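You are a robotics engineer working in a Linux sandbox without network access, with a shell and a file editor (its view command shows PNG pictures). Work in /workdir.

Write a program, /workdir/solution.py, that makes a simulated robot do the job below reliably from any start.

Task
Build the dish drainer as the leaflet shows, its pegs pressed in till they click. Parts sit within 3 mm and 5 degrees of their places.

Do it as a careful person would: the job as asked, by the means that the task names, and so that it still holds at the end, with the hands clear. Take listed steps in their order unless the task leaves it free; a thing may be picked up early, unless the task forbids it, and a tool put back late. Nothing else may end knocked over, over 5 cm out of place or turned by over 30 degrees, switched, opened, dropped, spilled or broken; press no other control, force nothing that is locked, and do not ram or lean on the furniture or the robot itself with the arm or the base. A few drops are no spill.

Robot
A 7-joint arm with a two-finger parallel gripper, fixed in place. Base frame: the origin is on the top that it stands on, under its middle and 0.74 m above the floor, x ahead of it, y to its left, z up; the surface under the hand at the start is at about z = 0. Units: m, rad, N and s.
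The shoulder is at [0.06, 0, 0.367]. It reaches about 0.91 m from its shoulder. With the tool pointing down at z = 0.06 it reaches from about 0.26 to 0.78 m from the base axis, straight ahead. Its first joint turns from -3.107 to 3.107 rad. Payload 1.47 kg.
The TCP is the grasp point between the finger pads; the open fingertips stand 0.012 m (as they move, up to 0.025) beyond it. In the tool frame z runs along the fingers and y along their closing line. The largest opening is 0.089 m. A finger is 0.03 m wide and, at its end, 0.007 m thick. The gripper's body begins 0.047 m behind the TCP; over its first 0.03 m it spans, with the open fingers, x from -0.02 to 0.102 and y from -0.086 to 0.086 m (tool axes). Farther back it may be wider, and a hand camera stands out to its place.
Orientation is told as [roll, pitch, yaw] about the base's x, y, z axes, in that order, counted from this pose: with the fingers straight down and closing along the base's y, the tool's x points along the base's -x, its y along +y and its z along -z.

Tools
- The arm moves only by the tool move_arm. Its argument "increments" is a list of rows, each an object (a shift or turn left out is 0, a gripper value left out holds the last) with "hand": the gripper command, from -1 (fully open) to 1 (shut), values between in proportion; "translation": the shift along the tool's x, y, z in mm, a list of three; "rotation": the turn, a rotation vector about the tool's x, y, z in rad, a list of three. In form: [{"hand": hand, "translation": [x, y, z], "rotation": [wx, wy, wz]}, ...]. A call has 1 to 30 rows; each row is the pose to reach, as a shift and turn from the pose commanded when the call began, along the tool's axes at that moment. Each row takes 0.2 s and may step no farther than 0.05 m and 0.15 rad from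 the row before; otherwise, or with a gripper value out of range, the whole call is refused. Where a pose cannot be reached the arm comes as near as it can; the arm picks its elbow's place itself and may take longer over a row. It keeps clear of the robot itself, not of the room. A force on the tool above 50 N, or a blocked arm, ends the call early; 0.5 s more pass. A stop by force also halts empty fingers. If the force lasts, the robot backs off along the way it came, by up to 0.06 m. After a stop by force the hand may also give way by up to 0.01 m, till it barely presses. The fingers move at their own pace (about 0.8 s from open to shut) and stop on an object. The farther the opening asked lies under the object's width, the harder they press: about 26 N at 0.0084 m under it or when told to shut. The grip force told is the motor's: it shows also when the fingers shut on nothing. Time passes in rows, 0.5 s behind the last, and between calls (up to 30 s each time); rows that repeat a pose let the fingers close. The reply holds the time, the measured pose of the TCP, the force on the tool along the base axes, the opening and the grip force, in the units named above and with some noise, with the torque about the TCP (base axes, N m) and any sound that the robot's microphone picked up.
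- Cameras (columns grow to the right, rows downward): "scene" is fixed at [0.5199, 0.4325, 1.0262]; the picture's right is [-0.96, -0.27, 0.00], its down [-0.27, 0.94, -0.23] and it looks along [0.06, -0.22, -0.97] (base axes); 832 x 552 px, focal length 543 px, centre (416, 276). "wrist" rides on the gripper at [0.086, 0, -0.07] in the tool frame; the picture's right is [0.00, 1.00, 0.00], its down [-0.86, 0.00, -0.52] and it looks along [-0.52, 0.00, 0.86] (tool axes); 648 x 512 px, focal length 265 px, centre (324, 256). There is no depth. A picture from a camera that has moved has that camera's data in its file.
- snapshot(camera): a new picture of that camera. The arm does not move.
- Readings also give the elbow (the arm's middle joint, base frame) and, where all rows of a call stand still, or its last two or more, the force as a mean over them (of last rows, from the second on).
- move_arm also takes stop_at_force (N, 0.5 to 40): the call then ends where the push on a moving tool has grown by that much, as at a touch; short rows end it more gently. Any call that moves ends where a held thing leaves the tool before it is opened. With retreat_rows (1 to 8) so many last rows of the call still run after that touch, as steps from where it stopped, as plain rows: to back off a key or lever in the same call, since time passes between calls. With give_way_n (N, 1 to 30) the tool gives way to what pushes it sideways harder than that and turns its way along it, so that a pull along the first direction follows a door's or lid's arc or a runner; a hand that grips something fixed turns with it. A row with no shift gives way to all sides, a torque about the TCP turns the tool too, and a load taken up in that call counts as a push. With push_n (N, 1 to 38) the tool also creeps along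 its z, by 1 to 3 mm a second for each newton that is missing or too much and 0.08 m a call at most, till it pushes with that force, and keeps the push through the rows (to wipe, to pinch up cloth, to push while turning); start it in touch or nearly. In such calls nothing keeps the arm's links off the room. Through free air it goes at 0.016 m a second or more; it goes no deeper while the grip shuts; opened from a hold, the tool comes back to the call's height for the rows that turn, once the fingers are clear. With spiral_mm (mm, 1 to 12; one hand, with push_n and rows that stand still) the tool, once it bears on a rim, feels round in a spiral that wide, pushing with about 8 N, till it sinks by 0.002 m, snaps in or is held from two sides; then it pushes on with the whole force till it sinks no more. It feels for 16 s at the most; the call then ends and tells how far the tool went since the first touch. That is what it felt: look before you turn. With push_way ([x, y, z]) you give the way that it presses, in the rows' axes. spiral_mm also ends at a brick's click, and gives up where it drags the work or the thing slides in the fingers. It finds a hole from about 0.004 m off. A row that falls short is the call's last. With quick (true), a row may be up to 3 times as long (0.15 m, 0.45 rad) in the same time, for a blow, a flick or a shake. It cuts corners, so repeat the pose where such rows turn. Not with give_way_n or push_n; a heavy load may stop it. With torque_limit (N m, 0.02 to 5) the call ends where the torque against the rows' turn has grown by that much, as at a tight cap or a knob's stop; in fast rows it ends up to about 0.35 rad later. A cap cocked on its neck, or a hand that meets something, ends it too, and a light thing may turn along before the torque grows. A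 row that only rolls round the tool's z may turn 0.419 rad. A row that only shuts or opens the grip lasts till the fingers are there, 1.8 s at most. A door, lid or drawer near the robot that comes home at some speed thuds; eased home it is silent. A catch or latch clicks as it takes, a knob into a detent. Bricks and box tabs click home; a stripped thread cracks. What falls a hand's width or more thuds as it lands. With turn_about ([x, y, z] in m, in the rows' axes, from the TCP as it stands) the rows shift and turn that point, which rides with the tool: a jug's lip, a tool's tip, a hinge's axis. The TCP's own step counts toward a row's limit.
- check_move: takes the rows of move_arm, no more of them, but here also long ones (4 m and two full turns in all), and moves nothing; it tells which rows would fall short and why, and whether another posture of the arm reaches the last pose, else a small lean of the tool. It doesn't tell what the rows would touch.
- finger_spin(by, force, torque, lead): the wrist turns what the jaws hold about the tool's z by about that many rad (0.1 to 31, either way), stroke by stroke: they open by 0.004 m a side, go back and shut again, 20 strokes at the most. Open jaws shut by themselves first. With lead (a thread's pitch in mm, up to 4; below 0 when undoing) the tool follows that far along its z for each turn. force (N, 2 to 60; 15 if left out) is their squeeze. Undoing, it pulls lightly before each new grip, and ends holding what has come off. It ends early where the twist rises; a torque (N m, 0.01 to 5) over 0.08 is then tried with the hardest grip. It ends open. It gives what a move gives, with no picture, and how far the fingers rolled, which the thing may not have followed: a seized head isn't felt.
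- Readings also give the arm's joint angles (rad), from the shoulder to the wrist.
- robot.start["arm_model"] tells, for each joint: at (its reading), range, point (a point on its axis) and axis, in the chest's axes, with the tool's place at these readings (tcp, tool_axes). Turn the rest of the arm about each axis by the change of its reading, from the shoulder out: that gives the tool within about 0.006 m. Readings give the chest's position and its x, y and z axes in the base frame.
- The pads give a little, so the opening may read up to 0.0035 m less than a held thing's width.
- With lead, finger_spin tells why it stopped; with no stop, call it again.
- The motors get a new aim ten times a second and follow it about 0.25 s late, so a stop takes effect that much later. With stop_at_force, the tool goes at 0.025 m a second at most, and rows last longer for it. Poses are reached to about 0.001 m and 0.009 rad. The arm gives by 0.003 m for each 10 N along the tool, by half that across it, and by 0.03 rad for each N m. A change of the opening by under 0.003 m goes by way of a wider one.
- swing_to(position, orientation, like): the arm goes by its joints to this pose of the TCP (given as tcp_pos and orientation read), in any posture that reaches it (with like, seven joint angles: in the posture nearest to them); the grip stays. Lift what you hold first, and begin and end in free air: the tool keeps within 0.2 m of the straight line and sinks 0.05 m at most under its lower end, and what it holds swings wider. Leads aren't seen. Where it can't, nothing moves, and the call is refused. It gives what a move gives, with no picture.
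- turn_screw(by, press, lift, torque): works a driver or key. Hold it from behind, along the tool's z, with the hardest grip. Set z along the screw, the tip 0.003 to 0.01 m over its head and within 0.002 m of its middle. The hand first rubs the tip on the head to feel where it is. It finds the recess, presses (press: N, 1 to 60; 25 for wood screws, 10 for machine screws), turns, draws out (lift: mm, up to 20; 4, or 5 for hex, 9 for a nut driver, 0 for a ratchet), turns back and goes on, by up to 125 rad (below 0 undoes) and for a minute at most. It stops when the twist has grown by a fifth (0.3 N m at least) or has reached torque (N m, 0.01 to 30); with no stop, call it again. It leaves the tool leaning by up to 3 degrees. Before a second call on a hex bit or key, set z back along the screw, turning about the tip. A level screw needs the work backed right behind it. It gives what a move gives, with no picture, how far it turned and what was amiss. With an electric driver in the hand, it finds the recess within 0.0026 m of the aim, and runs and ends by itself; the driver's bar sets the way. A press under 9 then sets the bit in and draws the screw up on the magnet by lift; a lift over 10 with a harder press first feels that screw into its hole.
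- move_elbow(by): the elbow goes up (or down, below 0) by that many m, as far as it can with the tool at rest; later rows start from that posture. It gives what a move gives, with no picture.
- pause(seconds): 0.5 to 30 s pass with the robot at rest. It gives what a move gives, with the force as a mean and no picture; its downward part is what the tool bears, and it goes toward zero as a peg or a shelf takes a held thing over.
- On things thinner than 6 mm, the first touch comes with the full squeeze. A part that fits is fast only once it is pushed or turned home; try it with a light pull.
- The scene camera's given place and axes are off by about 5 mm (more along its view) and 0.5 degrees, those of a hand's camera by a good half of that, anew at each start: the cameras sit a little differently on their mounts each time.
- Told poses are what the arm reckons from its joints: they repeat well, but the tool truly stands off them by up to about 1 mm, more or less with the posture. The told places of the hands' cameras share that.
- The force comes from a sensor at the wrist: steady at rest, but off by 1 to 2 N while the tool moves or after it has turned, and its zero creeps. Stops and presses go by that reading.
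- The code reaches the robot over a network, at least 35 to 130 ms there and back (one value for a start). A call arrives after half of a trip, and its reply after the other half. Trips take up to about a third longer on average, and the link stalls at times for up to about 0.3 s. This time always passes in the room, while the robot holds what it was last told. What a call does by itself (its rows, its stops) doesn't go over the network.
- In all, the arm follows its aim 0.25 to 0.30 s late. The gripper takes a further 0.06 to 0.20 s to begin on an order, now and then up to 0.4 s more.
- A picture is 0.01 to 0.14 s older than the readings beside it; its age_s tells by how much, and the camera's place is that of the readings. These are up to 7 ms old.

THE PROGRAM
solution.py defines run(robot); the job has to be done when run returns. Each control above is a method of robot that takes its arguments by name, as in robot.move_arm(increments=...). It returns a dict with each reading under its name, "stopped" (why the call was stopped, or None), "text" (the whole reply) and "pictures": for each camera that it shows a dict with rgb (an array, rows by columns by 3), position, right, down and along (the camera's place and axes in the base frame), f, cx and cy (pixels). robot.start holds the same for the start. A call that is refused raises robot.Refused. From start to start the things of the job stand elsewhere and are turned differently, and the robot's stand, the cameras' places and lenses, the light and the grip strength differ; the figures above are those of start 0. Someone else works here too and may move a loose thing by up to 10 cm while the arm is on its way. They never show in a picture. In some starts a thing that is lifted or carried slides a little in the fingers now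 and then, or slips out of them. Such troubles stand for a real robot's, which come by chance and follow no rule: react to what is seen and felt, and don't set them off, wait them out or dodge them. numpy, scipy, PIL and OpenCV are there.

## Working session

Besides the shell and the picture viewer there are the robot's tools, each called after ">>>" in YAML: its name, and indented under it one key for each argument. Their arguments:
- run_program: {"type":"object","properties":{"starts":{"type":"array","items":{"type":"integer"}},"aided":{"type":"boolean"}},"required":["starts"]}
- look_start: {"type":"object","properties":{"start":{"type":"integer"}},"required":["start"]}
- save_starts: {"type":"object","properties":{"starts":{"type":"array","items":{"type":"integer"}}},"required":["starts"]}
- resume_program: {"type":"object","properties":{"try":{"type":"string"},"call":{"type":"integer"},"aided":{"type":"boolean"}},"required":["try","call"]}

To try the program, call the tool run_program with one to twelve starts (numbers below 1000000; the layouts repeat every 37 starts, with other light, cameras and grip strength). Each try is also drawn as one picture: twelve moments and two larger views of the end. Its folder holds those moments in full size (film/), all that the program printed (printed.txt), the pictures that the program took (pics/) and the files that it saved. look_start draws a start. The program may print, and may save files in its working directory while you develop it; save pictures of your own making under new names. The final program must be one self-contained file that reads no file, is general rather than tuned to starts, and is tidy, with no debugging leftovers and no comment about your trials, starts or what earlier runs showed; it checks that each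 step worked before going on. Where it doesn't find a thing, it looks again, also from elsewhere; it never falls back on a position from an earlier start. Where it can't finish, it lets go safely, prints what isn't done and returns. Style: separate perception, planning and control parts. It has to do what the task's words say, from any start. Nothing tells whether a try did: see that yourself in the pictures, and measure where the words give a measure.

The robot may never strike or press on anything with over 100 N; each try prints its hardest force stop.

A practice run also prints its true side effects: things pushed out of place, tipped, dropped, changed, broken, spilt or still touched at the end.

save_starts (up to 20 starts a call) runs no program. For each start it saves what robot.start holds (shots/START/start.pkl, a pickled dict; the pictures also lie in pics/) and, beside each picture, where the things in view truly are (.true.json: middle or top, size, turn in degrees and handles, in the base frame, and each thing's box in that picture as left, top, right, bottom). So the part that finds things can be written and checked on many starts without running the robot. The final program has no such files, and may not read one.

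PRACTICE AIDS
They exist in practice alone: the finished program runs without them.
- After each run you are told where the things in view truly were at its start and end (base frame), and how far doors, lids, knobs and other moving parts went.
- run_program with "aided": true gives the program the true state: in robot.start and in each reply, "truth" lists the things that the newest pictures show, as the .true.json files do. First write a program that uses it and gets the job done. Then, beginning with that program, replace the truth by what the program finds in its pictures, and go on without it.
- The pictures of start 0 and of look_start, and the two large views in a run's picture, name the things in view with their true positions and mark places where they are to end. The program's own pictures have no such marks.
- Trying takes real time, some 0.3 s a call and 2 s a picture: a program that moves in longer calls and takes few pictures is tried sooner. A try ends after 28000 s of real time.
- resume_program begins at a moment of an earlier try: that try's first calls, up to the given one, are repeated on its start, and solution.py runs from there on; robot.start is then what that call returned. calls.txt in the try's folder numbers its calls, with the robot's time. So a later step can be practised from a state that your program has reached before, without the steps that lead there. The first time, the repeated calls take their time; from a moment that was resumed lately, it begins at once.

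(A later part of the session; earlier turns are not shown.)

```bash
cd /workdir; cat src/28_scene.py
```

```text
def refit(body, views, others, leeway, random):
    """Fits a body that may be some way off its guess, and tells how well it then matches."""
    changes = random.normal(size=(600, 6)) @ leeway.T * 1.5
    rotations = turn(changes[:, 3:]) @ body.pose[:3, :3]
    places = body.middle + changes[:, :3] + rotations @ (body.shape.spots[0] - body.shape.middle)
    guesses = Guesses(body.shape, places, rotations)
    guesses = guesses.leaders(guesses.scores(views, 120), 3, 4 * MM)
    trials = [Body(body.shape, body.pose)] + [guesses.body(i) for i in range(len(guesses.places))]
    scores = []
    for trial in trials:
        fit(trial, views, others, leeway, 5)
        scores.append(likeness(trial, views, others))
    best = int(np.argmax(scores + np.eye(len(trials))[0] * 0.05))
    body.pose = trials[best].pose
    return scores[best]


def refit_held(part, view, others, random):
    """Fits a part in the hand. It may have slid down between the pads, and turned about their line."""
    axes = view.tool[:3, :3]
    downward = unit(axes[:, 1] * axes[2, 1] - Z)
    if part.shape is FIN and abs(part.pose[:3, 0] @ axes[:, 1]) > 0.9:
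        part.pose = shifted(part.pose, slide_seen_edge_on(part, view, downward) * downward)
        return fit(part, [view], others, freedom((0.7, 0.6, 0.5), (1.5, 0.5, 0.5), axes))
    for widening in (1, 2.5):
        trials = [Body(part.shape, shifted(part.pose, slide * MM * downward)) for slide in (0, 6, 12, 18)]
        scores = [refit(trial, [view], others, freedom((2, 0.6, 3), (0.8, 4, 0.8), axes) * widening, random) for trial in trials]
        if max(scores) > Scene.LIKELY:
            best = np.argmax(scores - np.array([np.linalg.norm(trial.middle - part.middle) for trial in trials]) / 0.4)
            part.pose = nearest_twin(part.shape, trials[best].pose, part.pose)
            break


def slide_seen_edge_on(fin, view, downward):
    """How far a fin has slid: its rim shows between the fingers, out to where the teal ends or an edge cuts it."""
    slides = np.arange(22, -6, -0.5) * MM
    rim = apply(fin.pose, FIN.edges[:, :3] * [0, 1, 1])
    pixels = view.project(rim + slides[:, None, None] * downward)[0]
    ends = pixels[np.arange(len(slides)), pixels[..., 1].argmax(axis=1)]
    cells = view.cells(ends[:, None] + np.array([[-1, 0], [0, 0], [1, 0]]))
    teal, tensor = view.colour(TEAL, cells).mean(axis=1), view.tensor.reshape(-1, 3)[cells].mean(axis=1)
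    on_rim = np.convolve(teal, np.ones(7) / 7)[:len(teal)] > 0.6
    over = np.flatnonzero(on_rim & (teal < 0.4) | (-tensor[:, 0] > (0.1 * tensor[:, 2]) ** 2))
    return slides[over[0]] - 1 * MM if len(over) else 0.0


def lookalikes(body):
    """Poses that share most of their edges with this one."""
    def flipped(axis):
        return turned(np.eye(4), turn(axis * math.pi), body.shape.middle)

    changes = {RAIL: [frame(X * side * 34 * MM) for side in (-1, 1)],
               FIN: [frame(Y * y * MM) @ flip for y in (-20, -9, 0, 9, 20) for flip in (np.eye(4), flipped(Z))]
               + [flipped(X), flipped(Y)] + [frame(X * side * 5 * MM) for side in (-1, 1)],
               POT: [flipped(X)]}
    return [Body(body.shape, body.pose @ change) for change in changes.get(body.shape, [])]


class Scene:
    """All that the robot knows of the work place."""

    CLEAR, SURE, LIKELY = 0.58, 0.5, 0.36
    LOOSE = freedom(3, 4)

    def __init__(self):
        self.mount = Mount()
        self.random = np.random.default_rng(0)
        self.base = None
        self.parts, self.holders = [], []

    @property
    def level(self):
        """The height of the board under the base."""
        return self.base.pose[2, 3] - BASE_THICKNESS * MM

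    @property
    def table(self):
        return self.level - BOARD_THICKNESS

    def others(self, body=None):
        return [other for other in [self.base, *self.parts, *self.holders] if other is not body]

    def obstacles(self, body=None):
        return np.concatenate([other.skin() for other in self.others(body)])

    def seat_pose(self, seat):
        return self.base.pose @ seat.pose

    def sits_in(self, part, seat, shift=2.6 * MM, angle=4.2 * DEG):
        off, tilt = misfit(part, self.seat_pose(seat))
        return part.shape is seat.shape and np.linalg.norm(off) < shift and tilt < angle

    def open_seats(self, shape):
        return [seat for seat in SEATS if seat.shape is shape and not any(self.sits_in(p, seat) for p in self.parts)]

    def loose_parts(self, shape):
        return [part for part in self.parts if part.shape is shape and not any(self.sits_in(part, s) for s in SEATS)]

    def missing(self, shape):
        return STEPS[shape] - sum(part.shape is shape for part in self.parts)

    def stopovers(self, shape):
        """Where a part can be left to be gripped anew, best first. On top of the comb, a finger gets under a fin."""
        slots = [inverse(self.base.pose) @ holder.pose for holder in self.holders if holder.shape is COMB and shape is FIN]
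        slots.sort(key=lambda slot: np.linalg.norm(slot[:2, 3]))
        return [on_comb(slot, tilt * DEG, face) for slot in slots[1:3][::-1] for tilt in (0, 9, 16) for face in (-1, 1)] + STOPOVERS[shape]

    def search_base(self, views):
        """The base, wherever it stands in the views, or None."""
        guesses = shortlist(resting_guesses(BASE, np.eye(3), BOARD_THICKNESS, views, []), views, 6)
        bodies = [guesses.body(i) for i in range(len(guesses.places))]
        for body in bodies:
            fit(body, views, [], freedom((10, 10, 5), (0, 0, 5)), 12)
        bodies += [Body(BASE, body.pose @ frame(rotation=turn(Z * math.pi))) for body in bodies]
        scores = [likeness(body, views, []) for body in bodies]
        return bodies[int(np.argmax(scores))] if scores and max(scores) > (self.LIKELY if self.parts else self.SURE) else None

    def calibrate(self, views):
        """Fits the base and the camera's mount together, to views from several sides."""
        for reach in (14, 3):
            fit(self.base, views, self.others(self.base), freedom((5, 5, 5), (0, 0, 2)), reach, self.mount)
        return likeness(self.base, views, self.others(self.base)) > self.SURE

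    def follow_board(self, views, held=None):
        """Finds the base in fresh views. Its board is loose, and all that stands on it goes along."""
        def refitted(pose, leeway):
            base, change = Body(BASE, pose), pose @ inverse(self.base.pose)
            others = [body if body is held else Body(body.shape, change @ body.pose) for body in self.others(self.base)]
            return refit(base, views, others, leeway, self.random), base.pose

        near, far = freedom((1.5, 1.5, 0.5), (0, 0, 0.25)), freedom((7, 7, 0.5), (0, 0, 1))
        options = [refitted(self.base.pose, near)]
        if options[0][0] < 0.45:
            starts = [shifted(self.base.pose, np.array([x, y, 0]) * MM) for x in (0, -22, 22, -44, 44) for y in (0, -22, 22)]
            starts += [base.pose for base in [self.search_base(views)] if base and np.linalg.norm(base.middle - self.base.middle) < 0.13]
            options += [refitted(refitted(pose, far)[1], near) for pose in starts]
        score, pose = max(options, key=lambda option: option[0] + 0.04 * (option is options[0]))
        if score < 0.3:
            return False
        change = pose @ inverse(self.base.pose)
        for body in self.others(held):
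            body.pose = squared_up(change @ body.pose)
        return True

    def recheck(self, views, least):
        """Refits the known parts to fresh views; takes out those that match less well than that, and returns them."""
        doubtful = []
        for part in list(self.parts):
            fit(part, views, self.others(part), self.LOOSE, 4)
            if self._sharpen(part, views) < least:
                self.parts.remove(part)
                doubtful.append(part)
        return doubtful

    def _sharpen(self, part, views, lookalike=()):
        """Settles on the best of some poses, favouring those that stand upright."""
        known = self.others(part)
        for trial in lookalike:
            fit(trial, views, known, self.LOOSE, 4)
        score, part.pose = max(((likeness(trial, views, known), trial.pose) for trial in [part, *lookalike]),
                               key=lambda option: option[0] + 0.06 * option[1][2, 2])
        if 1 * DEG < angle_between(part.pose[:3, 2], Z) < 25 * DEG:
            top = apply(part.pose, Z * part.shape.bounds[0, 1, 2])
            upright = Body(part.shape, turned(part.pose, turn_between(part.pose[:3, 2], Z), top))
            fit(upright, views, known, freedom(3, (0.2, 0.2, 2)), 4)
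            if likeness(upright, views, known) > score - 0.04:
                part.pose = upright.pose
        return score

    def _adopt(self, bodies, views, least=SURE):
        """Takes the best matches among the bodies as parts, those in front before those they hide."""
        found = []
        while bodies and self.missing(bodies[0].shape):
            known = self.others()
            for body in bodies:
                if not found or np.linalg.norm(body.middle - found[-1].middle) < 0.06:
                    fit(body, views, known, self.LOOSE, 5)
            bodies = [body for body in bodies if not any(body.overlaps(other) for other in self.parts)]
            scores = [likeness(body, views, known) for body in bodies]
            if not bodies or max(scores) < least:
                break
            found.append(bodies.pop(int(np.argmax(scores))))
            self.parts.append(found[-1])
        for part in found:
            self._sharpen(part, views, lookalikes(part))

    def _adopt_best(self, guesses, views):
        guesses = shortlist(guesses, views, self.missing(guesses.shape) * 2 + 4).polished(views, self.random)
        self._adopt([guesses.body(i) for i in range(len(guesses.places))], views)

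    def find_parts(self, views, doubtful=()):
        """Searches for missing parts: in their seats and upright on the board first, then however they may lie,
        and last of all where they were."""
        shapes = (PEG, POT, FIN, RAIL)
        for shape in filter(self.missing, shapes):
            self._adopt([Body(shape, self.seat_pose(seat)) for seat in self.open_seats(shape)], views)
        for shape in filter(self.missing, shapes):
            self._adopt_best(resting_guesses(shape, np.eye(3), self.level, views, self.others()), views)
        for shape in shapes:
            for level, rest in itertools.product((self.level, self.table, self.base.pose[2, 3]), shape.rests):
                if self.missing(shape):
                    self._adopt_best(resting_guesses(shape, rest, level, views, self.others()), views)
        for shape in filter(self.missing, shapes * 2):
            self._adopt_best(strewn_guesses(shape, self.table, views, self.others(), self.random), views)
        for part in doubtful:
            self._adopt([part], views, self.LIKELY)

    def note_holders(self):
        """Fins and pegs that stand upright on the board stand in holders, which stay when they go."""
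        for part in self.parts:
            if part.shape in HOLDERS and part.pose[2, 2] > 0.98 and part.skin()[:, 2].min() < self.level + 5 * MM:
                if not any(np.linalg.norm(holder.pose[:3, 3] - part.pose[:3, 3]) < 12 * MM for holder in self.holders):
                    self.holders.append(Body(HOLDERS[part.shape], part.pose))
```

```bash
cd /workdir; cat src/40_plan.py
```

```text
# ======================================================================================
# Planning
# ======================================================================================


def tool_pose(position, yaw, lean=0 * Z):
    """The tool turned about the vertical by yaw, then leaned by a level rotation vector."""
    return frame(position, turn(lean) @ turn(Z * yaw) @ FINGERS_DOWN)


def backed_off(pose, distance):
    return shifted(pose, -distance * pose[:3, 2])


class Kinematics:
    """The arm's joints, to tell which tool poses it reaches at ease with its elbow up."""

    ELBOW_RANGE = (0.62, 3.0)
    LIMIT_MARGIN = 0.25

    def __init__(self, start):
        model, chest = start["arm_model"], frame(start["chest position"], np.array(start["chest axes"]).T)
        self.at = np.array(model["at"])
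        self.low, self.high = np.array(model["range"]).T + np.array([[1], [-1]]) * self.LIMIT_MARGIN
        self.low[3], self.high[3] = self.ELBOW_RANGE
        self.points = apply(chest, model["point"])
        self.axes = unit(np.array(model["axis"]) @ chest[:3, :3].T)
        self.tool = chest @ frame(model["tcp"], Rotation.from_matrix(np.array(model["tool_axes"]).T).as_matrix())
        self.shoulder = self.points[1]

    def forward(self, joints):
        rotation, origin = np.tile(np.eye(3), (len(joints), 1, 1)), np.zeros((len(joints), 3))
        points, axes = [], []
        for point, axis, angles in zip(self.points, self.axes, (joints - self.at).T):
            points.append(rotation @ point + origin)
            axes.append(rotation @ axis)
            rotation = rotation @ turn(np.outer(angles, axis))
            origin = points[-1] - rotation @ point
        return rotation @ self.tool[:3, 3] + origin, rotation @ self.tool[:3, :3], np.stack(points, 1), np.stack(axes, 1)

    def heading(self, position):
        return math.atan2(position[1] - self.shoulder[1], position[0] - self.shoulder[0])

    def yaw_and_lean(self, pose):
        """Splits a tool pose's rotation; the yaw runs over the last joint's range without a jump."""
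        lean, heading = turn_between(-Z, pose[:3, 2]), self.heading(pose[:3, 3])
        level = lean.T @ pose[:3, :3] @ FINGERS_DOWN
        return heading + (math.atan2(level[1, 0], level[0, 0]) - heading) % (2 * math.pi), rotvec_of(lean)

    def solve(self, poses, like=None):
        """Joint angles for tool poses, with the elbow up or like given ones, and whether each is reached."""
        poses = np.array(poses)
        headings = np.array([self.heading(pose[:3, 3]) for pose in poses])
        joints = np.tile([0, 0.3, 0, 1.9, 0, 0.9, math.pi], (len(poses), 1))
        joints[:, 0] = headings
        joints[:, 6] += headings - [self.yaw_and_lean(pose)[0] for pose in poses]
        if like is not None:
            joints[:] = like
        for _ in range(30):
            place, rotation, points, axes = self.forward(joints)
            error = np.hstack([poses[:, :3, 3] - place, 0.3 * rotvec_of(poses[:, :3, :3] @ rotation.transpose(0, 2, 1))])
            reached = np.linalg.norm(error, axis=1) < 0.7 * MM
            if reached.all():
                break
            slopes = np.concatenate([np.cross(axes, place[:, None] - points), 0.3 * axes], axis=2)
            eager = slopes * np.array([1, 1, 0.3, 1, 1, 1, 1])[:, None]
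            change = (eager @ np.linalg.solve(slopes.transpose(0, 2, 1) @ eager + 1e-4 * np.eye(6), error[..., None]))[..., 0]
            change /= np.maximum(1, np.abs(change).max(axis=1, keepdims=True) / 0.4)
            joints = np.clip(joints + change, self.low, self.high)
        return joints, reached

    def swing(self, start, like, end):
        """The tool's poses while the joints go evenly from those at start to those at end."""
        joints = np.linspace(self.solve([start], like)[0][0], self.solve([end])[0][0], 40)
        return [frame(*pose) for pose in zip(*self.forward(joints)[:2])]

    def between(self, start, end, step, angle):
        """Poses from start (left out) to end, no farther apart than a step and an angle."""
        (yaw_a, lean_a), (yaw_b, lean_b) = self.yaw_and_lean(start), self.yaw_and_lean(end)
        shift = end[:3, 3] - start[:3, 3]
        swing = abs(yaw_b - yaw_a) + np.linalg.norm(lean_b - lean_a)
        count = max(1, math.ceil(max(np.linalg.norm(shift) / step, swing / angle)))
        return [tool_pose(start[:3, 3] + s * shift, yaw_a + s * (yaw_b - yaw_a), lean_a + s * (lean_b - lean_a))
                for s in np.arange(1, count + 1) / count]

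    def along(self, corners):
        return [pose for a, b in zip(corners, corners[1:]) for pose in self.between(a, b, 0.012, 0.045)]

    def within_reach(self, pose):
        """The pose, moved level towards or away from the shoulder if the arm needs that."""
        outward = unit((pose[:3, 3] - self.shoulder) * [1, 1, 0])
        options = [shifted(pose, outward * 0.01 * k) for k in sorted(range(-15, 16), key=abs)]
        return options[int(np.argmax(self.solve(options)[1]))]


class Grasp:
    """A way to hold a part: the tool's pose in the part's frame, once the pads have squared it up.

    depth is how far the fingertips pass into the part's outline; cant is the angle by which the
    pads may be askew as they close, where the arm can't reach the square pose; room and release
    are the gaps beside the pads before and after; a grasp that skims needs the fingertips right
    down on what the part lies on.
    """

    def __init__(self, tip, approach, closing, width, depth, cost, cant=0.0, room=8 * MM, release=6 * MM, skims=False):
        axes = np.column_stack([np.cross(closing, approach), closing, approach])
        self.hold = frame(tip - approach * fingertip_reach(width), axes)
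        self.entry = turned(self.hold, turn(axes[:, 0] * cant), tip - approach * depth) @ frame(Y * depth * math.tan(cant) / 2)
        self.width, self.depth, self.cost, self.cant, self.skims = width, depth, cost, cant, skims
        self.first_touch = width * math.cos(cant) + depth * math.sin(abs(cant))
        self.opening = min(FULL_OPENING, width / math.cos(cant) + depth * math.tan(abs(cant)) + 2 * room)
        self.release = min(FULL_OPENING, width + 2 * release)


def signed(*values):
    return sorted({sign * value for value in values for sign in (-1, 1)})


def rail_grasps():
    """Grasps across a rail's width from above or below, and shallow ones across its height."""
    for x, pitch, depth, cant, room, side in itertools.product(
            signed(0, 17, 34, 51), signed(0, 15, 30), (22, 16, 11), signed(0, 7, 13, 19), (8, 4), (-1, 1)):
        approach = turn(Y * pitch * DEG) @ -Z
        tip = np.array([x, 0, 28 - depth + 12 * abs(approach[0])]) * MM
        cost = abs(x) / 40 + (22 - depth) / 8 + abs(cant) / 8 + (8 - room) / 5
        yield Grasp(tip, approach, side * Y, 22 * MM, depth * MM, cost, cant * DEG, room * MM)
    for x, cant, room, side in itertools.product(signed(0, 17, 51), signed(0, 7, 13), (8, 4), (-1, 1)):
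        cost, options = 3 + abs(x) / 20 + abs(cant) / 5 + (8 - room) / 5, (cant * DEG, room * MM, 2 * MM)
        yield Grasp(np.array([x, 0, 10]) * MM, Z, side * Y, 22 * MM, 10 * MM, cost, *options)
        for way, depth in itertools.product((-1, 1), (9, 7)):
            yield Grasp(np.array([x, way * (depth - 11), 14]) * MM, way * Y, side * Z, 28 * MM, depth * MM, cost - depth / 5, *options)


def fin_grasps():
    """Grasps on a fin's faces from all round its rim, and on its edges for when it lies flat."""
    rim = FIN.skin[FIN.skin[:, 0] > 0]
    askew = [(pitch, cant) for pitch in signed(0, 25, 45, 65) for cant in signed(0, 4, 8, 12, 16, 20, 23, 26, 29, 32, 36)]
    askew += [(0, cant) for cant in signed(42, 48, 54, 58, 62)]
    for y, (pitch, cant), side in itertools.product(signed(0, 10, 20), askew, (-1, 1)):
        approach, middle = turn(X * pitch * DEG) @ -Z, np.array([0, y, 35]) * MM
        ahead = (rim - middle) @ approach
        edge = ahead[np.abs((rim - middle) @ np.cross(X, approach)) < 4 * MM].min()
        for depth in (30, 21, 15) if abs(cant) < 5 else (21, 15) if abs(cant) < 13 else (15,):
            cost = abs(y) / 20 + (30 - depth) / 12 + abs(cant) / 5
            yield Grasp(middle + approach * (edge + depth * MM), approach, side * X, 6 * MM, depth * MM, cost, cant * DEG, 5.5 * MM)
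    for y, pitch, way, below, side in itertools.product(signed(0, 14), signed(0, 15, 30), (-1, 1), (-1.3, 4), (-1, 1)):
        approach = turn(Z * pitch * DEG) @ (way * X)
        across = np.cross(Z, approach) * np.sign(np.cross(Z, approach)[0] * way)
        corner = np.array([way * (3 + below), y, 30.75]) * MM
        tip = corner - 16 * MM * across if pitch else corner
        depth = (6 + below) * MM / math.cos(pitch * DEG)
        yield Grasp(tip, approach, side * Z, 77.5 * MM, depth, 2 + abs(y) / 20 + abs(pitch) / 10 - below / 8, skims=below < 0)


def round_grasps(width, holds, room):
    """Grasps across a round part: each hold is a height on its axis, an overshoot and a cost."""
    for (height, overshoot, cost), pitch, spin, side in itertools.product(
            holds, (0, 12, 22, 32, 45, 60, 75), range(0, 360, 15), (-1, 1)):
        if pitch or side > 0:
            closing = turn(Z * spin * DEG) @ Y
            approach = turn(closing * pitch * DEG) @ -Z
            tip = Z * height * MM + approach * overshoot * MM
            yield Grasp(tip, approach, side * closing, width, (overshoot + 22) * MM, cost, room=room, skims=overshoot < 0)


GRASPS = {RAIL: list(rail_grasps()), FIN: list(fin_grasps()),
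          POT: list(round_grasps(58 * MM, [(74, 22, 0), (82, 18, 0.4), (58, 18, 0.6), (58, 10, 1.2)], 12 * MM)),
          PEG: list(round_grasps(15.6 * MM, [(82, 22, 0), (82, 12, 0.7), (82, 3, 1.4), (82, -2, 2), (82, -7, 2.5)], 8 * MM))}


def gap(boxes, pose, points, far=0.03):
    """The least distance of the points from boxes at a pose, up to far."""
    local = apply(inverse(pose), points)
    local = local[((local > boxes[:, 0].min(axis=0) - far) & (local < boxes[:, 1].max(axis=0) + far)).all(axis=1)]
    return min(far, box_distance(boxes, local).min()) if len(local) else far


@functools.lru_cache(maxsize=200)
def hand_shape(opening):
    """The boxes of the fingers, those of the rest of the hand, and the corners of them all."""
    fingers, body = np.array(finger_boxes(opening)), np.array(HOUSING + WRIST)
    return fingers, body, box_corners([*fingers, *body])


def hand_gap(pose, opening, points, far):
    fingers, body, _ = hand_shape(opening)
    return min(gap(fingers, pose, points, far), gap(body, pose, points, far + 2 * MM) - 2 * MM)


def hand_bottom(pose, opening):
    return (hand_shape(opening)[2] @ pose[2, :3]).min() + pose[2, 3]


def lean_cost(upward):
    """What it costs to lean the tool, from the upward part of its z."""
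    return (math.acos(np.clip(-upward, -1, 1)) / (22 * DEG)) ** 1.5


def tipping_path(fin, grasp, tool):
    """Tool poses that bring the lower pad to a lying fin's near edge and swing that up round the far one."""
    square = fin.pose @ grasp.hold
    upward, inward = tool[:3, 1] * np.sign(tool[2, 1]), square[:3, 2]
    normal = square[:3, 1] * np.sign(square[:3, 1] @ upward)
    edge = apply(square, Z * (fingertip_reach(grasp.width) - grasp.depth)) - normal * grasp.width / 2
    length = ((fin.skin() - edge) @ inward).max() - 8 * MM
    touch = upward * ((edge - tool[:3, 3]) @ upward + grasp.opening / 2)
    shifts = [touch + length * (inward * (1 - math.cos(a)) + normal * math.sin(a)) for a in np.arange(0, abs(grasp.cant), 3 * DEG)]
    off_middle = (edge + length * inward - tool[:3, 3]) @ upward
    return [shifted(tool, shift) for shift in shifts if shift @ upward < off_middle + 3 * MM and normal[2] > 0.3]


class Plan:
    """A part, the grasp to take it with, and the seat and turn in which to leave it."""

    def __init__(self, part, grasp, seat, goal):
        self.part, self.grasp, self.seat, self.goal = part, grasp, seat, goal


class Drag:
    """A part, and the tool's poses while the shut fingertips press on it and draw it along."""

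    def __init__(self, part, poses):
        self.part, self.poses = part, poses


class Planner:
    """Chooses grasps and paths that the arm reaches and that touch nothing."""

    HOVER = 18 * MM
    TRAVEL_GAP = 14 * MM
    WORK_GAP = 2 * MM
    LEAST_DOWNWARD = 0.2

    def __init__(self, kinematics, scene):
        self.kinematics, self.scene = kinematics, scene
        self.shunned = []

    def strain(self, pose):
        """What a tool pose costs: for its lean, for the last joint's turn from its middle, and for
        reaching behind the board, where the leaflet leans."""
        spin = abs(self.kinematics.yaw_and_lean(pose)[0] - self.kinematics.heading(pose[:3, 3]) - math.pi)
        corners = apply(inverse(self.scene.base.pose) @ pose, hand_shape(FULL_OPENING / 2)[2])
        behind = max(0, (-0.135 - 0.7 * corners[:, 2] - corners[:, 1]).max())
        return lean_cost(pose[2, 2]) + 0.1 * spin + 2 * max(0, spin - 2.2) + behind / 0.008

    def workable(self, options, points, floor, own=None, batch=40):
        """Of (cost, tool pose, grasp, opening) options, yields the clear and reachable ones, cheapest first."""
        options = [(cost, pose, grasp, opening) for cost, pose, grasp, opening in options
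                   if min(hand_bottom(pose, grasp.width), hand_bottom(pose, opening)) > floor + 0.8 * MM]
        options.sort(key=lambda option: option[0])
        for first in range(0, len(options), batch):
            clear = []
            for cost, pose, grasp, opening in options[first:first + batch]:
                hover = backed_off(pose, grasp.depth + self.HOVER)
                room = hand_gap(pose, opening, points, 0.012)
                if room > self.WORK_GAP and hand_gap(hover, opening, points, 0.012) > self.WORK_GAP \
                        and (own is None or gap(np.array(HOUSING), pose, own, 0.01) > 6 * MM):
                    clear.append((cost + (0.012 - room) / 0.008, pose, grasp, [pose, hover, shifted(pose, 0.035 * Z)]))
            if clear:
                reached = self.kinematics.solve([pose for option in clear for pose in option[3]])[1].reshape(-1, 3).all(axis=1)
                yield from (option[:3] for option in sorted(itertools.compress(clear, reached), key=lambda option: option[0]))

    def near(self, place, part):
        points = self.scene.obstacles(part)
        return points[np.linalg.norm(points - place, axis=1) < 0.38]

    def takings(self, part, grasps):
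        """Of (cost, grasp) pairs, yields the workable ways to take a part."""
        options = []
        for cost, grasp in grasps:
            tool = part.pose @ grasp.entry
            if -tool[2, 2] > self.LEAST_DOWNWARD:
                shun = sum(1.5 for other in self.shunned if np.abs(other - tool).max() < 0.02)
                options.append((cost + self.strain(tool) + shun, tool, grasp, grasp.opening))
        floor = min(self.scene.level, part.skin()[:, 2].min())
        return self.workable(options, self.near(part.middle, part), floor, part.skin())

    def can_take(self, plan):
        return any(self.takings(plan.part, [(0, plan.grasp)]))

    def pick_and_place(self, part, seat):
        """The cheapest plan to take a part to a seat with one grasp, or None."""
        if part.shape.symmetry == ROUND:
            axis = part.pose[:3, 2]
            facing = turn(Z * math.atan2(axis[1], axis[0])) if axis[2] < 0.998 else np.eye(3)
            part.pose = nearest_twin(part.shape, part.pose, frame(rotation=turn_between(Z, axis) @ facing))
        spins = range(0, 360, 360 // part.shape.symmetry if part.shape.symmetry != ROUND else 15)
        goals = np.array([self.scene.seat_pose(seat) @ frame(rotation=turn(Z * spin * DEG)) for spin in spins])
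        upward = {grasp: (goals[:, 2, :3] @ grasp.hold[:3, 2]).min() for grasp in GRASPS[part.shape]}
        grasps = [(grasp.cost + lean_cost(up), grasp) for grasp, up in upward.items() if -up > self.LEAST_DOWNWARD]
        there, found = self.near(goals[0, :3, 3], part), []
        for cost, _, grasp in itertools.islice(self.takings(part, grasps), 150):
            if found and (len(found) > 5 or cost > min(option[0] for option in found)):
                break
            options = [(self.strain(tool), tool, grasp, grasp.release) for tool in goals @ grasp.hold
                       if -tool[2, 2] > self.LEAST_DOWNWARD]
            for more, tool, _ in itertools.islice(self.workable(options, there, self.scene.level - 1 * MM), 1):
                found.append((cost + more - lean_cost(upward[grasp]), Plan(part, grasp, seat, tool @ inverse(grasp.hold))))
        return min(found, key=lambda option: option[0])[1] if found else None

    def is_free(self, pose, part):
        """Whether no other loose part lies where this one is to go."""
        placed = Body(part.shape, pose)
        loose = [other for shape in STEPS for other in self.scene.loose_parts(shape) if other is not part]
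        return all(placed.distance(other.skin()).min() > 1 * MM for other in loose)

    def place_to_put_back(self, part, grasp, hold, origin):
        """Where a held part came from, or else an empty holder that the hand gets to; None if there is none."""
        for pose in [origin] + [holder.pose for holder in self.scene.holders if holder.shape is HOLDERS.get(part.shape)]:
            options = [(0, pose @ hold, grasp, grasp.release)]
            if self.is_free(pose, part) and any(self.workable(options, self.near(pose[:3, 3], part), self.scene.table)):
                return pose
        return None

    def way_to_open_ground(self, part, spacing=10 * MM):
        """The shortest chain of level shifts that slides a part to where there is room round it and it is in easy reach."""
        points = self.near(part.middle, part)
        points = points[points[:, 2] > part.skin()[:, 2].min() + 4 * MM]
        tightest = min(4 * MM, gap(part.shape.boxes, part.pose, points) - 1.5 * MM)
        queue, seen = [(0, [(0, 0)])], set()
        while queue and queue[0][0] < 30:
            length, way = heapq.heappop(queue)
            if way[-1] in seen:
                continue
            seen.add(way[-1])
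            shifts = np.column_stack([way, np.zeros(len(way))]) * spacing
            room = gap(part.shape.boxes, shifted(part.pose, shifts[-1]), points)
            if room > 26 * MM and 0.3 < np.linalg.norm((part.middle + shifts[-1])[:2]) < 0.75:
                return shifts
            for x, y in itertools.product((-1, 0, 1), repeat=2) if room > tightest else ():
                heapq.heappush(queue, (length + math.hypot(x, y), way + [(way[-1][0] + x, way[-1][1] + y)]))
        return []

    def drag(self, part):
        """A way to draw a rail or a lying fin to open ground by pressing on its top, or None."""
        flat_top = part.shape is RAIL or part.shape is FIN and abs(part.pose[2, 0]) > 0.9
        shifts = self.way_to_open_ground(part) if flat_top else []
        if len(shifts) < 2:
            return None
        skin, points, options = part.skin(), self.near(part.middle, part), []
        outward = unit((part.middle - self.kinematics.shoulder) * [1, 1, 0])
        for inward, yaw, lean in itertools.product((0, 0.02) if part.shape is FIN else (0,), range(90, 271, 45), range(-15, 61, 15)):
            spot = part.middle - inward * outward
            spot[2] = skin[np.linalg.norm((skin - spot)[:, :2], axis=1) < 12 * MM, 2].max()
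            tool = backed_off(tool_pose(spot, yaw * DEG, np.cross(outward, Z) * lean * DEG), fingertip_reach(0))
            tool = shifted(tool, (spot[2] - hand_bottom(tool, 0)) * Z)
            options.append((self.strain(tool) + inward / 0.02, [shifted(tool, shift) for shift in shifts]))
        for _, poses in sorted(options, key=lambda option: option[0]):
            hovers = [shifted(pose, 0.03 * Z) for pose in (poses[0], poses[-1])]
            if all(hand_gap(pose, 0, points, 0.01) > self.WORK_GAP for pose in poses) and self.kinematics.solve(poses + hovers)[1].all():
                return Drag(part, poses)
        return None

    def next_plan(self, shape):
        """Takes the handiest loose part to the open seat farthest from it, or else to a stopover, or else drags it."""
        scene = self.scene
        parts = sorted(scene.loose_parts(shape), key=lambda part: np.linalg.norm(part.middle - scene.base.middle))
        for part in parts:
            seats = sorted(scene.open_seats(shape), key=lambda seat: -np.linalg.norm(scene.seat_pose(seat)[:3, 3] - part.middle))
            seats += itertools.takewhile(lambda stop: not scene.sits_in(part, stop, 12 * MM, 12 * DEG), scene.stopovers(shape))
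            for tried, seat in enumerate(seat for seat in seats if self.is_free(scene.seat_pose(seat), part)):
                if tried == 1 and not any(self.takings(part, [(grasp.cost, grasp) for grasp in GRASPS[shape]])):
                    break
                plan = self.pick_and_place(part, seat)
                if plan:
                    return plan
        for plan in filter(None, map(self.drag, parts)):
            return plan
        raise Trouble(f"no loose {shape.name} can be taken" if parts else f"a {shape.name} can't be found")

    def _clearance_test(self, start, goal, room):
        """Tells whether there is room enough at a pose; near the ends of a path, no more is asked than there is at them."""
        ends = [(pose[:3, 3], room(pose)) for pose in (start, goal)]
        return lambda pose: room(pose) > min(self.TRAVEL_GAP, *(at_end - 1.5 * MM + 0.15 * np.linalg.norm((pose[:3, 3] - end)[:2])
                                                                for end, at_end in ends))

    def swing_route(self, start, joints, goal, opening):
        """The lowest two poses over start and goal between which the empty hand can swing by the joints."""
        kinematics, points = self.kinematics, self.scene.obstacles()
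        clear = self._clearance_test(start, goal, lambda pose: min(hand_gap(pose, opening, points, 0.02),
                                                                   hand_bottom(pose, opening) - self.scene.level))
        for height in np.arange(max(start[2, 3], goal[2, 3]), 0.42, 0.012):
            first, last = (kinematics.within_reach(shifted(pose, (height - pose[2, 3]) * Z)) for pose in (start, goal))
            if all(map(clear, kinematics.along([start, first]) + kinematics.along([last, goal]))):
                path = kinematics.swing(first, joints, last)
                if all(map(clear, path)) and kinematics.solve(path[::3] + [last])[1].all():
                    return first, last
        raise Trouble("no clear path for the hand")

    def carry_route(self, start, goal, opening, part, hold):
        """Poses from over start to over goal that keep the hand and the part in it low, rising only where they must."""
        points, grip = self.scene.obstacles(part), inverse(hold)

        def room(pose):
            lowest = min(apply(pose @ grip, part.shape.skin)[:, 2].min(), hand_bottom(pose, opening))
            return min(hand_gap(pose, opening, points, 0.02), gap(part.shape.boxes, pose @ grip, points, 0.02), lowest - self.scene.level)

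        clear = self._clearance_test(start, goal, room)
        midway = tool_pose((*self.scene.base.middle[:2], goal[2, 3]), math.pi)
        for corners in ([start, goal], [start, midway, goal]):
            track = [start] + self.kinematics.along(corners)
            needs = np.array([next((lift for lift in np.arange(0, 0.3, 0.004) if clear(shifted(pose, lift * Z))), 0.3) for pose in track])
            apart = np.abs(np.arange(len(track))[:, None] - np.arange(len(track)))
            lifts = (needs - 0.008 * np.maximum(apart - 1, 0)).max(axis=1)
            poses = [shifted(pose, lift * Z) for pose, lift in zip(track, lifts)]
            if self.kinematics.solve(poses[1:])[1].all():
                return poses[:-1:2] + poses[-1:]
        raise Trouble(f"no clear path for the {part.shape.name}")
```

```bash
cd /workdir; cat src/60_control.py
```

```text
# ======================================================================================
# Control
# ======================================================================================


class Trouble(Exception):
    """A step didn't go as planned; the robot has to look afresh before it goes on."""


class Arm:
    """Moves the tool through poses in the base frame, and watches for stops and lost parts.

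    pose is where the tool is measured to be; aim is where it was last told to be.
    """

    def __init__(self, robot, kinematics):
        self.robot, self.kinematics = robot, kinematics
        self.reply = robot.start
        self.aim = self.pose
        self.command = self.sent = -1.0
        self.part = self.grasp = self.hold = None
        self.clicked = False

    @property
    def pose(self):
        return frame(self.reply["tcp_pos"], Rotation.from_euler("xyz", self.reply["orientation"]).as_matrix() @ FINGERS_DOWN)

    @property
    def lag(self):
        return np.linalg.norm(self.pose[:3, 3] - self.aim[:3, 3])

    @property
    def opening(self):
        return self.reply["width"]

    @property
    def widest(self):
        """The opening that the fingers have or are on their way to."""
        return max(self.opening, (1 - self.command) / 2 * FULL_OPENING)

    @property
    def orders_pending(self):
        return self.command != self.sent

    def _call(self, tool, **arguments):
        try:
            self.reply = tool(**arguments)
        except self.robot.Refused as refusal:
            raise Trouble(f"a move was refused: {refusal}") from None
        self.clicked |= any(line.startswith("heard") and ("snap" in line or "click" in line)
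                            for line in self.reply["text"].splitlines())

    def _rows(self, poses):
        back = inverse(self.aim)
        return [{"hand": self.command, "translation": ((back @ pose)[:3, 3] / MM).tolist(),
                 "rotation": rotvec_of((back @ pose)[:3, :3]).tolist()} for pose in poses]

    def _send(self, poses, **options):
        """Goes through these poses in one call; tells whether it got to their end.

        A call ends early when the held part shifts; if the pads still have it, the rest follows in another.
        """
        self._call(self.robot.move_arm, increments=self._rows(poses), **options)
        self.sent, text = self.command, self.reply["text"]
        done = not self.reply["stopped"] and "out of reach" not in text
        shifted_in_hand = "left the tool" in text
        if shifted_in_hand:
            self._call(self.robot.move_arm, increments=self._rows([self.aim] * 2))
        if "on the row's line" in text:
            way = unit(poses[-1][:3, 3] - self.aim[:3, 3])
            self.aim = shifted(self.aim, way * (way @ (self.pose[:3, 3] - self.aim[:3, 3])))
            self.aim = self.aim if self.lag < 2.5 * MM else self.pose
        else:
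            self.aim = poses[-1] if done and "push_n" not in options else self.pose
        if self.part:
            self.part.pose = self.pose @ inverse(self.hold)
            if self.opening < self.grasp.width - 3.5 * MM:
                name, self.part = self.part.shape.name, None
                raise Trouble(f"the {name} slipped out of the fingers")
            if shifted_in_hand:
                nearest = np.argmin([np.abs(pose - self.aim).max() for pose in poses])
                return self._send(poses[nearest:], **options)
        return done

    def note_grip(self):
        self.hold = inverse(self.part.pose) @ self.pose

    def set_opening(self, opening):
        self.command = float(np.clip(1 - 2 * opening / FULL_OPENING, -1, 1))

    def follow(self, poses):
        """Goes through free air along poses that lie one row apart."""
        for first in range(0, len(poses), 30):
            batch = poses[first:first + 30]
            if self._send(batch) and self.lag > 1.2 * MM:
                self._send(batch[-1:])
            if self.reply["stopped"] or np.linalg.norm(self.pose[:3, 3] - batch[-1][:3, 3]) > 7 * MM:
                raise Trouble("the arm fell short of its aim")

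    def line(self, start, end, step=0.04):
        return self.kinematics.between(start, end, step, 0.13)

    def move(self, pose, step=0.04):
        self.follow(self.line(self.aim, pose, step))

    def settle(self, pose):
        """Goes a short way, and takes out what the first move leaves over."""
        self.move(pose, step=0.01)
        miss = (pose[:3, 3] - self.pose[:3, 3]) * [1, 1, 0]
        if np.linalg.norm(miss) > 0.7 * MM:
            self.move(shifted(self.aim, miss))

    def feel_along(self, poses, force, slack=3 * MM):
        """Goes slowly, as far as the tool can without pushing harder; tells whether it went all the way."""
        done = all(self._send(poses[first:first + 30], stop_at_force=force) for first in range(0, len(poses), 30))
        return done and self.lag < slack

    def feel(self, shift, force, slack=3 * MM):
        return self.feel_along(self.kinematics.between(self.aim, shifted(self.aim, shift), 0.005, 0.03), force, slack)

    def relax(self):
        """Stops pushing or pulling on whatever holds the tool back."""
        self._send([self.pose])

    def feel_round(self, force, radius):
        """Bears down and feels round in a spiral for the way in."""
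        self._send([self.aim] * 8, push_n=force, push_way=(-self.aim[2, :3]).tolist(), spiral_mm=radius / MM)

    def draw_along(self, poses, force):
        """Goes through poses while bearing down."""
        self._send(poses[:1] * 3 + poses[1:26] + poses[:26][-1:] * 2, push_n=force, push_way=(-self.aim[2, :3]).tolist())

    def close(self, part, grasp, hold, opening=0.0):
        self.set_opening(opening)
        self._send([self.aim])
        if not grasp.width - 3 * MM < self.opening < max(grasp.width, grasp.first_touch) + 3.5 * MM:
            raise Trouble(f"the fingers didn't close on the {part.shape.name}")
        self.part, self.grasp, self.hold = part, grasp, hold

    def open(self, opening):
        self.part = None
        self.set_opening(opening)
        self._send([self.aim])

    def swing(self, pose):
        """Goes to a pose in free air by the joints, which puts the elbow up."""
        joints = self.kinematics.solve([pose])[0][0]
        orientation = Rotation.from_matrix(pose[:3, :3] @ FINGERS_DOWN).as_euler("xyz")
        self._call(self.robot.swing_to, position=pose[:3, 3].tolist(), orientation=orientation.tolist(), like=joints.tolist())
        self.aim = pose
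        if self.reply["stopped"] or np.linalg.norm(self.pose[:3, 3] - pose[:3, 3]) > 7 * MM:
            self.aim = self.pose
            raise Trouble("the arm was stopped on its way")

    def look(self, mount):
        """A picture of the wrist camera, taken once the tool is at rest."""
        if self.lag > 1.2 * MM:
            self._send([self.aim])
        picture = self.robot.snapshot(camera="wrist")["pictures"]["wrist"]
        return View(picture, self.pose, self.opening, mount)
```

```bash
cd /workdir; cat src/80_job.py
```

```text
class Observer:
    """Takes the camera to where it sees the work, and keeps the scene up to date."""

    SAFE_HEIGHT = 0.38
    FIRST_LOOKS = [(0.58, 0.05), (0.45, 0.25), (0.45, -0.2), (0.42, 0.0), (0.68, 0.2), (0.66, -0.2)]
    # Viewpoints: the tool's offset from the base in m, its yaw, and its lean about x and y in degrees.
    SURVEY = [((0.22, 0.02, 0.19), 180, (0, -14)), ((0.21, 0.03, 0.17), 90, (0, -8)), ((0.0, -0.01, 0.17), 90, (-26, 0)),
              ((-0.17, 0.02, 0.22), 90, (0, 0)), ((-0.19, 0.03, 0.22), 180, (0, 0)), ((-0.17, 0.11, 0.22), 270, (0, 0)),
              ((0.02, 0.05, 0.17), 270, (26, 0)), ((0.02, 0.0, 0.18), 180, (0, 0))]
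    WIDER_SURVEY = [((0.2, 0.14, 0.2), 180, (0, -10)), ((0.18, 0.16, 0.2), 270, (0, -6)), ((-0.03, 0.2, 0.2), 180, (0, 0)),
                    ((-0.22, 0.22, 0.22), 200, (0, 0)), ((-0.2, -0.06, 0.3), 160, (0, 0)), ((0.18, -0.05, 0.28), 120, (0, -8))]
    INSPECTION = [((-0.04, 0.06, 0.17), 270, (0, 0)), ((0.06, 0.02, 0.17), 180, (0, 0)), ((0.05, 0.0, 0.17), 90, (0, 0))]

    def __init__(self, arm, scene, planner):
        self.arm, self.scene, self.planner = arm, scene, planner
        self.calibrated = False

    def look(self):
        return self.arm.look(self.scene.mount)

    def go_to(self, goal):
        """Takes the empty hand to a pose."""
        arm = self.arm
        over_start, over_goal = self.planner.swing_route(arm.aim, arm.reply["joint angles"], goal, arm.widest)
        if np.abs(over_start - arm.aim).max() > 2 * MM or arm.orders_pending:
            arm.move(over_start)
        arm.swing(over_goal)
        if np.abs(over_goal - goal).max() > 2 * MM:
            arm.move(goal)

    def look_from(self, viewpoints):
        views = []
        self.arm.set_opening(FULL_OPENING)
        for offset, yaw, lean in viewpoints:
            pose = tool_pose(self.scene.base.middle + offset, yaw * DEG, np.array([*lean, 0]) * DEG)
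            self.go_to(self.planner.kinematics.within_reach(pose))
            views.append(self.look())
        return views

    def find_base(self):
        """Looks down from high above till the base shows."""
        self.arm.move(shifted(self.arm.aim, max(0, self.SAFE_HEIGHT - self.arm.aim[2, 3]) * Z))
        for place in self.FIRST_LOOKS:
            self.arm.swing(self.planner.kinematics.within_reach(tool_pose((*place, self.SAFE_HEIGHT - 0.04), math.pi)))
            view = self.look()
            self.scene.base = self.scene.search_base([view])
            if self.scene.base:
                return view
        raise Trouble("the base can't be found")

    def follow_board(self, views, held=None):
        if not self.scene.follow_board(views, held):
            raise Trouble("the base can't be made out")

    def survey(self):
        """Finds the base and all parts, with more pictures from further out if some are missing."""
        scene = self.scene
        if self.calibrated:
            views = self.look_from(self.SURVEY)
            self.follow_board(views)
        else:
            views = [self.find_base()] + self.look_from(self.SURVEY)
            self.calibrated = scene.calibrate(views)
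            if not self.calibrated:
                raise Trouble("the base can't be measured")
        scene.find_parts(views, scene.recheck(views, Scene.CLEAR))
        if any(map(scene.missing, STEPS)):
            scene.find_parts(views + self.look_from(self.WIDER_SURVEY))
        scene.note_holders()

    def inspect(self):
        views = self.look_from(self.INSPECTION)
        self.follow_board(views)
        self.scene.recheck(views, Scene.LIKELY)

    def check_seated(self, part, seat):
        """Looks at a part that was just let go, from beside it."""
        arm, scene = self.arm, self.scene
        aside = arm.aim[:3, 1] * [0.05, 0.05, 0] * np.sign(arm.aim[0, 1] + arm.aim[1, 1])
        self.go_to(self.planner.kinematics.within_reach(shifted(arm.aim, aside + 0.015 * Z)))
        views = [self.look()]
        self.follow_board(views)
        score = refit(part, views, scene.others(part), freedom((0.7, 0.7, 2.5), 1.2), scene.random)
        if score < Scene.LIKELY or not scene.sits_in(part, seat):
            raise Trouble(f"the {part.shape.name} doesn't look seated")

    def check_before_taking(self, part):
        scene, before = self.scene, Body(part.shape, part.pose)
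        score = refit(part, [self.look()], scene.others(part), freedom((2, 2, 0.7), (0.7, 0.7, 1.5)), scene.random)
        part.pose = nearest_twin(part.shape, part.pose, before.pose)
        if score < (Scene.LIKELY if np.linalg.norm(part.middle - before.middle) < 5 * MM else Scene.CLEAR):
            raise Trouble(f"the {part.shape.name} is not where it was")

    def check_in_hand(self):
        """Finds how the held part has slid or turned between the pads, and where the base now is."""
        arm, scene, part = self.arm, self.scene, self.arm.part
        view = self.look()
        refit_held(part, view, scene.others(part), scene.random)
        arm.note_grip()
        self.follow_board([view], part)


class Handler:
    """Takes a part, carries it and puts it in."""

    LIFT = 28 * MM

    def __init__(self, arm, scene, planner, observer):
        self.arm, self.scene, self.planner, self.observer = arm, scene, planner, observer
        self.origin = None

    def line_up(self, plan):
        """Hovers over the part and looks at it from there; tells whether the plan still holds."""
        self.arm.set_opening(plan.grasp.opening)
        self.observer.go_to(backed_off(plan.part.pose @ plan.grasp.entry, plan.grasp.depth + Planner.HOVER))
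        self.observer.check_before_taking(plan.part)
        return self.planner.can_take(plan)

    def reach_in(self, part, grasp):
        """Brings the open fingers round the part; where they meet the ground, leaves them room to close."""
        arm, target = self.arm, part.pose @ grasp.entry
        arm.move(backed_off(target, grasp.depth + 6 * MM), step=0.01)
        free = arm.feel(target[:3, 3] - arm.pose[:3, 3], 8)
        if np.linalg.norm(target[:3, 3] - arm.pose[:3, 3]) > 3.5 * MM:
            raise Trouble(f"the fingers were held up on their way to the {part.shape.name}")
        sinking = (fingertip_reach(grasp.width) - fingertip_reach(grasp.opening)) * -target[2, 2]
        if grasp.skims and free:
            arm.feel(-(sinking + 3.5 * MM) * Z, 4)
        if grasp.skims or not free:
            arm.move(shifted(arm.aim, (sinking + 0.5 * MM) * Z))

    def tip_up(self, fin, grasp):
        """Raises the near edge of a lying fin on the lower finger, till the pads can square it up."""
        poses = tipping_path(fin, grasp, self.arm.aim)
        if poses and not self.arm.feel_along(poses, 6):
            raise Trouble("the fin can't be tipped up")

    def take(self, part, grasp):
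        """Grips the part and lifts it clear. Askew pads would wedge a fin in its slot, so they pinch lightly at first."""
        arm, target = self.arm, part.pose @ grasp.entry
        self.origin = part.pose
        self.planner.shunned.append(target)
        self.reach_in(part, grasp)
        off = inverse(target) @ arm.pose
        hold = grasp.hold @ frame(off[:3, 3] * [1, 0, 1], turn(rotvec_of(off[:3, :3]) * Y))
        askew = part.shape is FIN and abs(grasp.cant) > 6 * DEG
        wedges = askew and part.pose[2, 2] > 0.99
        if askew and not wedges:
            self.tip_up(part, grasp)
        arm.close(part, grasp, hold, grasp.first_touch - 3.5 * MM if wedges else 0)
        eased = 9 * MM if wedges else 0
        loose = not wedges or arm.feel(eased * Z, 8, slack=eased)
        if loose:
            arm.set_opening(0)
        if not (loose and arm.feel((self.LIFT - eased) * Z, 12)):
            arm.relax()
            arm.open(grasp.opening)
            raise Trouble(f"the {part.shape.name} is stuck")
        self.planner.shunned.pop()

    def carry(self, pose):
        """Takes the held part to a pose."""
        arm, tool = self.arm, pose @ self.arm.hold
        route = self.planner.carry_route(arm.aim, tool, arm.opening, arm.part, arm.hold)
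        arm.follow(arm.line(arm.aim, route[0], 0.02) + route[1:] + arm.line(route[-1], tool, 0.02))

    def drag(self, plan):
        """Presses on a part with the shut fingertips and draws it along."""
        arm, before = self.arm, plan.part.middle
        arm.set_opening(0)
        self.observer.go_to(shifted(plan.poses[0], 0.03 * Z))
        self.observer.check_before_taking(plan.part)
        arm.settle(shifted(plan.poses[0], plan.part.middle - before + 0.012 * Z))
        if arm.feel(-0.02 * Z, 3):
            raise Trouble(f"the fingertips didn't meet the {plan.part.shape.name}")
        arm.draw_along([shifted(arm.aim, pose[:3, 3] - plan.poses[0][:3, 3]) for pose in plan.poses], 4)
        arm.move(shifted(arm.aim, 0.03 * Z), step=0.015)
        plan.part.pose = shifted(plan.part.pose, (arm.pose[:3, 3] - plan.poses[0][:3, 3]) * [1, 1, 0])

    def over_seat(self, plan, height):
        return shifted(nearest_twin(plan.part.shape, self.scene.seat_pose(plan.seat), plan.goal), height * Z)

    def height(self, plan):
        return plan.part.pose[2, 3] - self.over_seat(plan, 0)[2, 3]

    def push(self, plan, beyond, force):
        """Pushes the held part down. The arm gives sideways under load, which must not tilt a peg."""
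        miss = (self.over_seat(plan, 0) @ self.arm.hold - self.arm.pose)[:3, 3] * [1, 1, 0]
        upright = np.clip(1.4 * miss, -2.5 * MM, 2.5 * MM) if plan.part.shape is PEG else 0
        self.arm.feel(upright - (self.height(plan) + beyond) * Z, force)

    def insert(self, plan, search):
        """Lines the held part up over its seat and feels it in; tells whether it went in."""
        arm, entry = self.arm, plan.seat.entry
        self.carry(self.over_seat(plan, entry + 17 * MM))
        self.observer.check_in_hand()
        arm.settle(self.over_seat(plan, max(self.height(plan), entry + 4 * MM)) @ arm.hold)
        arm.clicked = False
        if self.height(plan) > 1.5 * MM:
            arm.feel(-(self.height(plan) + 1 * MM) * Z, 8)
        if self.height(plan) > 1.5 * MM:
            self.push(plan, 1 * MM, 13)
        if search and self.height(plan) > entry - 5 * MM:
            arm.feel_round(10, 3.5 * MM)
        if self.height(plan) > entry - 5 * MM:
            return False
        if plan.part.shape is PEG and not arm.clicked:
            self.push(plan, 5 * MM, 20)
        return True

    def put_in(self, plan):
        for attempt in range(4):
            if self.insert(plan, search=attempt > 0):
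                return
            self.arm.feel((plan.seat.entry + 8 * MM - self.height(plan)) * Z, 20)
        raise Trouble(f"the {plan.part.shape.name} doesn't go in")

    def set_down(self, pose):
        """Lowers the held part to a pose, till it touches."""
        self.carry(shifted(pose, 0.028 * Z))
        self.arm.feel(-0.032 * Z, 4)

    def let_go(self):
        arm, grasp = self.arm, self.arm.grasp
        if arm.reply["ft_force"][2] > 4:
            arm.move(shifted(arm.pose, 0.5 * MM * Z))
        arm.open(grasp.release)
        arm.move(backed_off(arm.aim, grasp.depth + Planner.HOVER), step=0.015)

    def press_home(self, peg, seat):
        """Presses on a peg's cap with the shut fingertips till it clicks."""
        arm = self.arm
        top = apply(self.scene.seat_pose(seat), Z * (PEG.bounds[0, 1, 2] + fingertip_reach(0)))
        touch = tool_pose(top, math.pi)
        arm.set_opening(0)
        self.observer.go_to(shifted(touch, 0.03 * Z))
        arm.settle(shifted(touch, 0.014 * Z))
        arm.feel(-0.024 * Z, 24)
        arm.move(shifted(touch, 0.04 * Z), step=0.02)
        peg.pose = self.scene.seat_pose(seat)

    def carry_out(self, plan):
        """Takes the part to its seat or stopover and lets it go there."""
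        self.take(plan.part, plan.grasp)
        if plan.seat.entry:
            self.put_in(plan)
        else:
            self.set_down(self.over_seat(plan, 0))
        self.let_go()
        plan.part.pose = self.over_seat(plan, 0)
        if plan.part.shape is PEG and plan.seat in SEATS and not self.arm.clicked:
            self.press_home(plan.part, plan.seat)

    def put_back(self):
        """Sets the held part down where it came from, or failing that where it is."""
        arm = self.arm
        place = self.planner.place_to_put_back(arm.part, arm.grasp, arm.hold, self.origin)
        with contextlib.suppress(Trouble):
            if place is not None:
                return self.set_down(place)
        if arm.part:
            arm.feel(-max(arm.part.skin()[:, 2].min() - self.scene.table, MM) * Z, 4)

    def back_away(self):
        """Puts a held part back and draws the open hand clear."""
        arm = self.arm
        if arm.part:
            self.put_back()
        arm.open(min(FULL_OPENING, max(arm.opening + 10 * MM, arm.grasp.release if arm.grasp else 0)))
        arm.feel(-0.045 * arm.aim[:3, 2], 20)


class Builder:
    """Goes through the steps of the leaflet, and looks afresh whenever something goes amiss."""

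    PATIENCE = 8

    def __init__(self, robot):
        kinematics = Kinematics(robot.start)
        self.arm, self.scene = Arm(robot, kinematics), Scene()
        self.planner = Planner(kinematics, self.scene)
        self.observer = Observer(self.arm, self.scene, self.planner)
        self.handler = Handler(self.arm, self.scene, self.planner, self.observer)

    def left_to_do(self):
        """How many of each part are not yet seated, in the leaflet's order. Rails that bear fins are in place."""
        left = {shape: len(self.scene.open_seats(shape)) for shape in STEPS} if self.scene.base else dict(STEPS)
        if left[FIN] < STEPS[FIN]:
            left[RAIL] = 0
        return {shape: count for shape, count in left.items() if count}

    def seat_one(self, shape):
        """Seats one more part, or takes it a stage nearer to that."""
        scene = self.scene
        if shape is PEG:
            for peg, seat in itertools.product(scene.loose_parts(PEG), scene.open_seats(PEG)):
                if scene.sits_in(peg, seat, 9 * MM):
                    self.handler.press_home(peg, seat)
                    return self.observer.check_seated(peg, seat)
        for _ in range(3):
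            plan = self.planner.next_plan(shape)
            if isinstance(plan, Drag):
                self.handler.drag(plan)
                return self.observer.survey()
            if self.handler.line_up(plan):
                break
        else:
            raise Trouble(f"no grip on the {shape.name} stays within reach")
        self.handler.carry_out(plan)
        if plan.seat in SEATS:
            self.observer.check_seated(plan.part, plan.seat)
        else:
            self.observer.survey()

    def build(self):
        """Works till the drainer stands and has been looked over, or till it makes no more headway."""
        fewest, idle, surveyed = math.inf, 0, False
        while idle < self.PATIENCE:
            try:
                if not surveyed:
                    self.observer.survey()
                    surveyed = True
                if self.left_to_do():
                    self.seat_one(next(iter(self.left_to_do())))
                if not self.left_to_do():
                    self.observer.inspect()
                    if not self.left_to_do():
                        return
                    surveyed = False
            except Trouble as trouble:
                print(f"Looking again: {trouble}.")
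                surveyed = False
                with contextlib.suppress(Trouble):
                    self.handler.back_away()
            left = sum(self.left_to_do().values())
            fewest, idle = min(fewest, left), 0 if left < fewest else idle + 1


def run(robot):
    builder = Builder(robot)
    builder.build()
    left = builder.left_to_do()
    if left:
        print("Not done, still to be seated: " + ", ".join(f"{count} x {shape.name}" for shape, count in left.items()) + ".")
    else:
        print("The drainer is built.")
```

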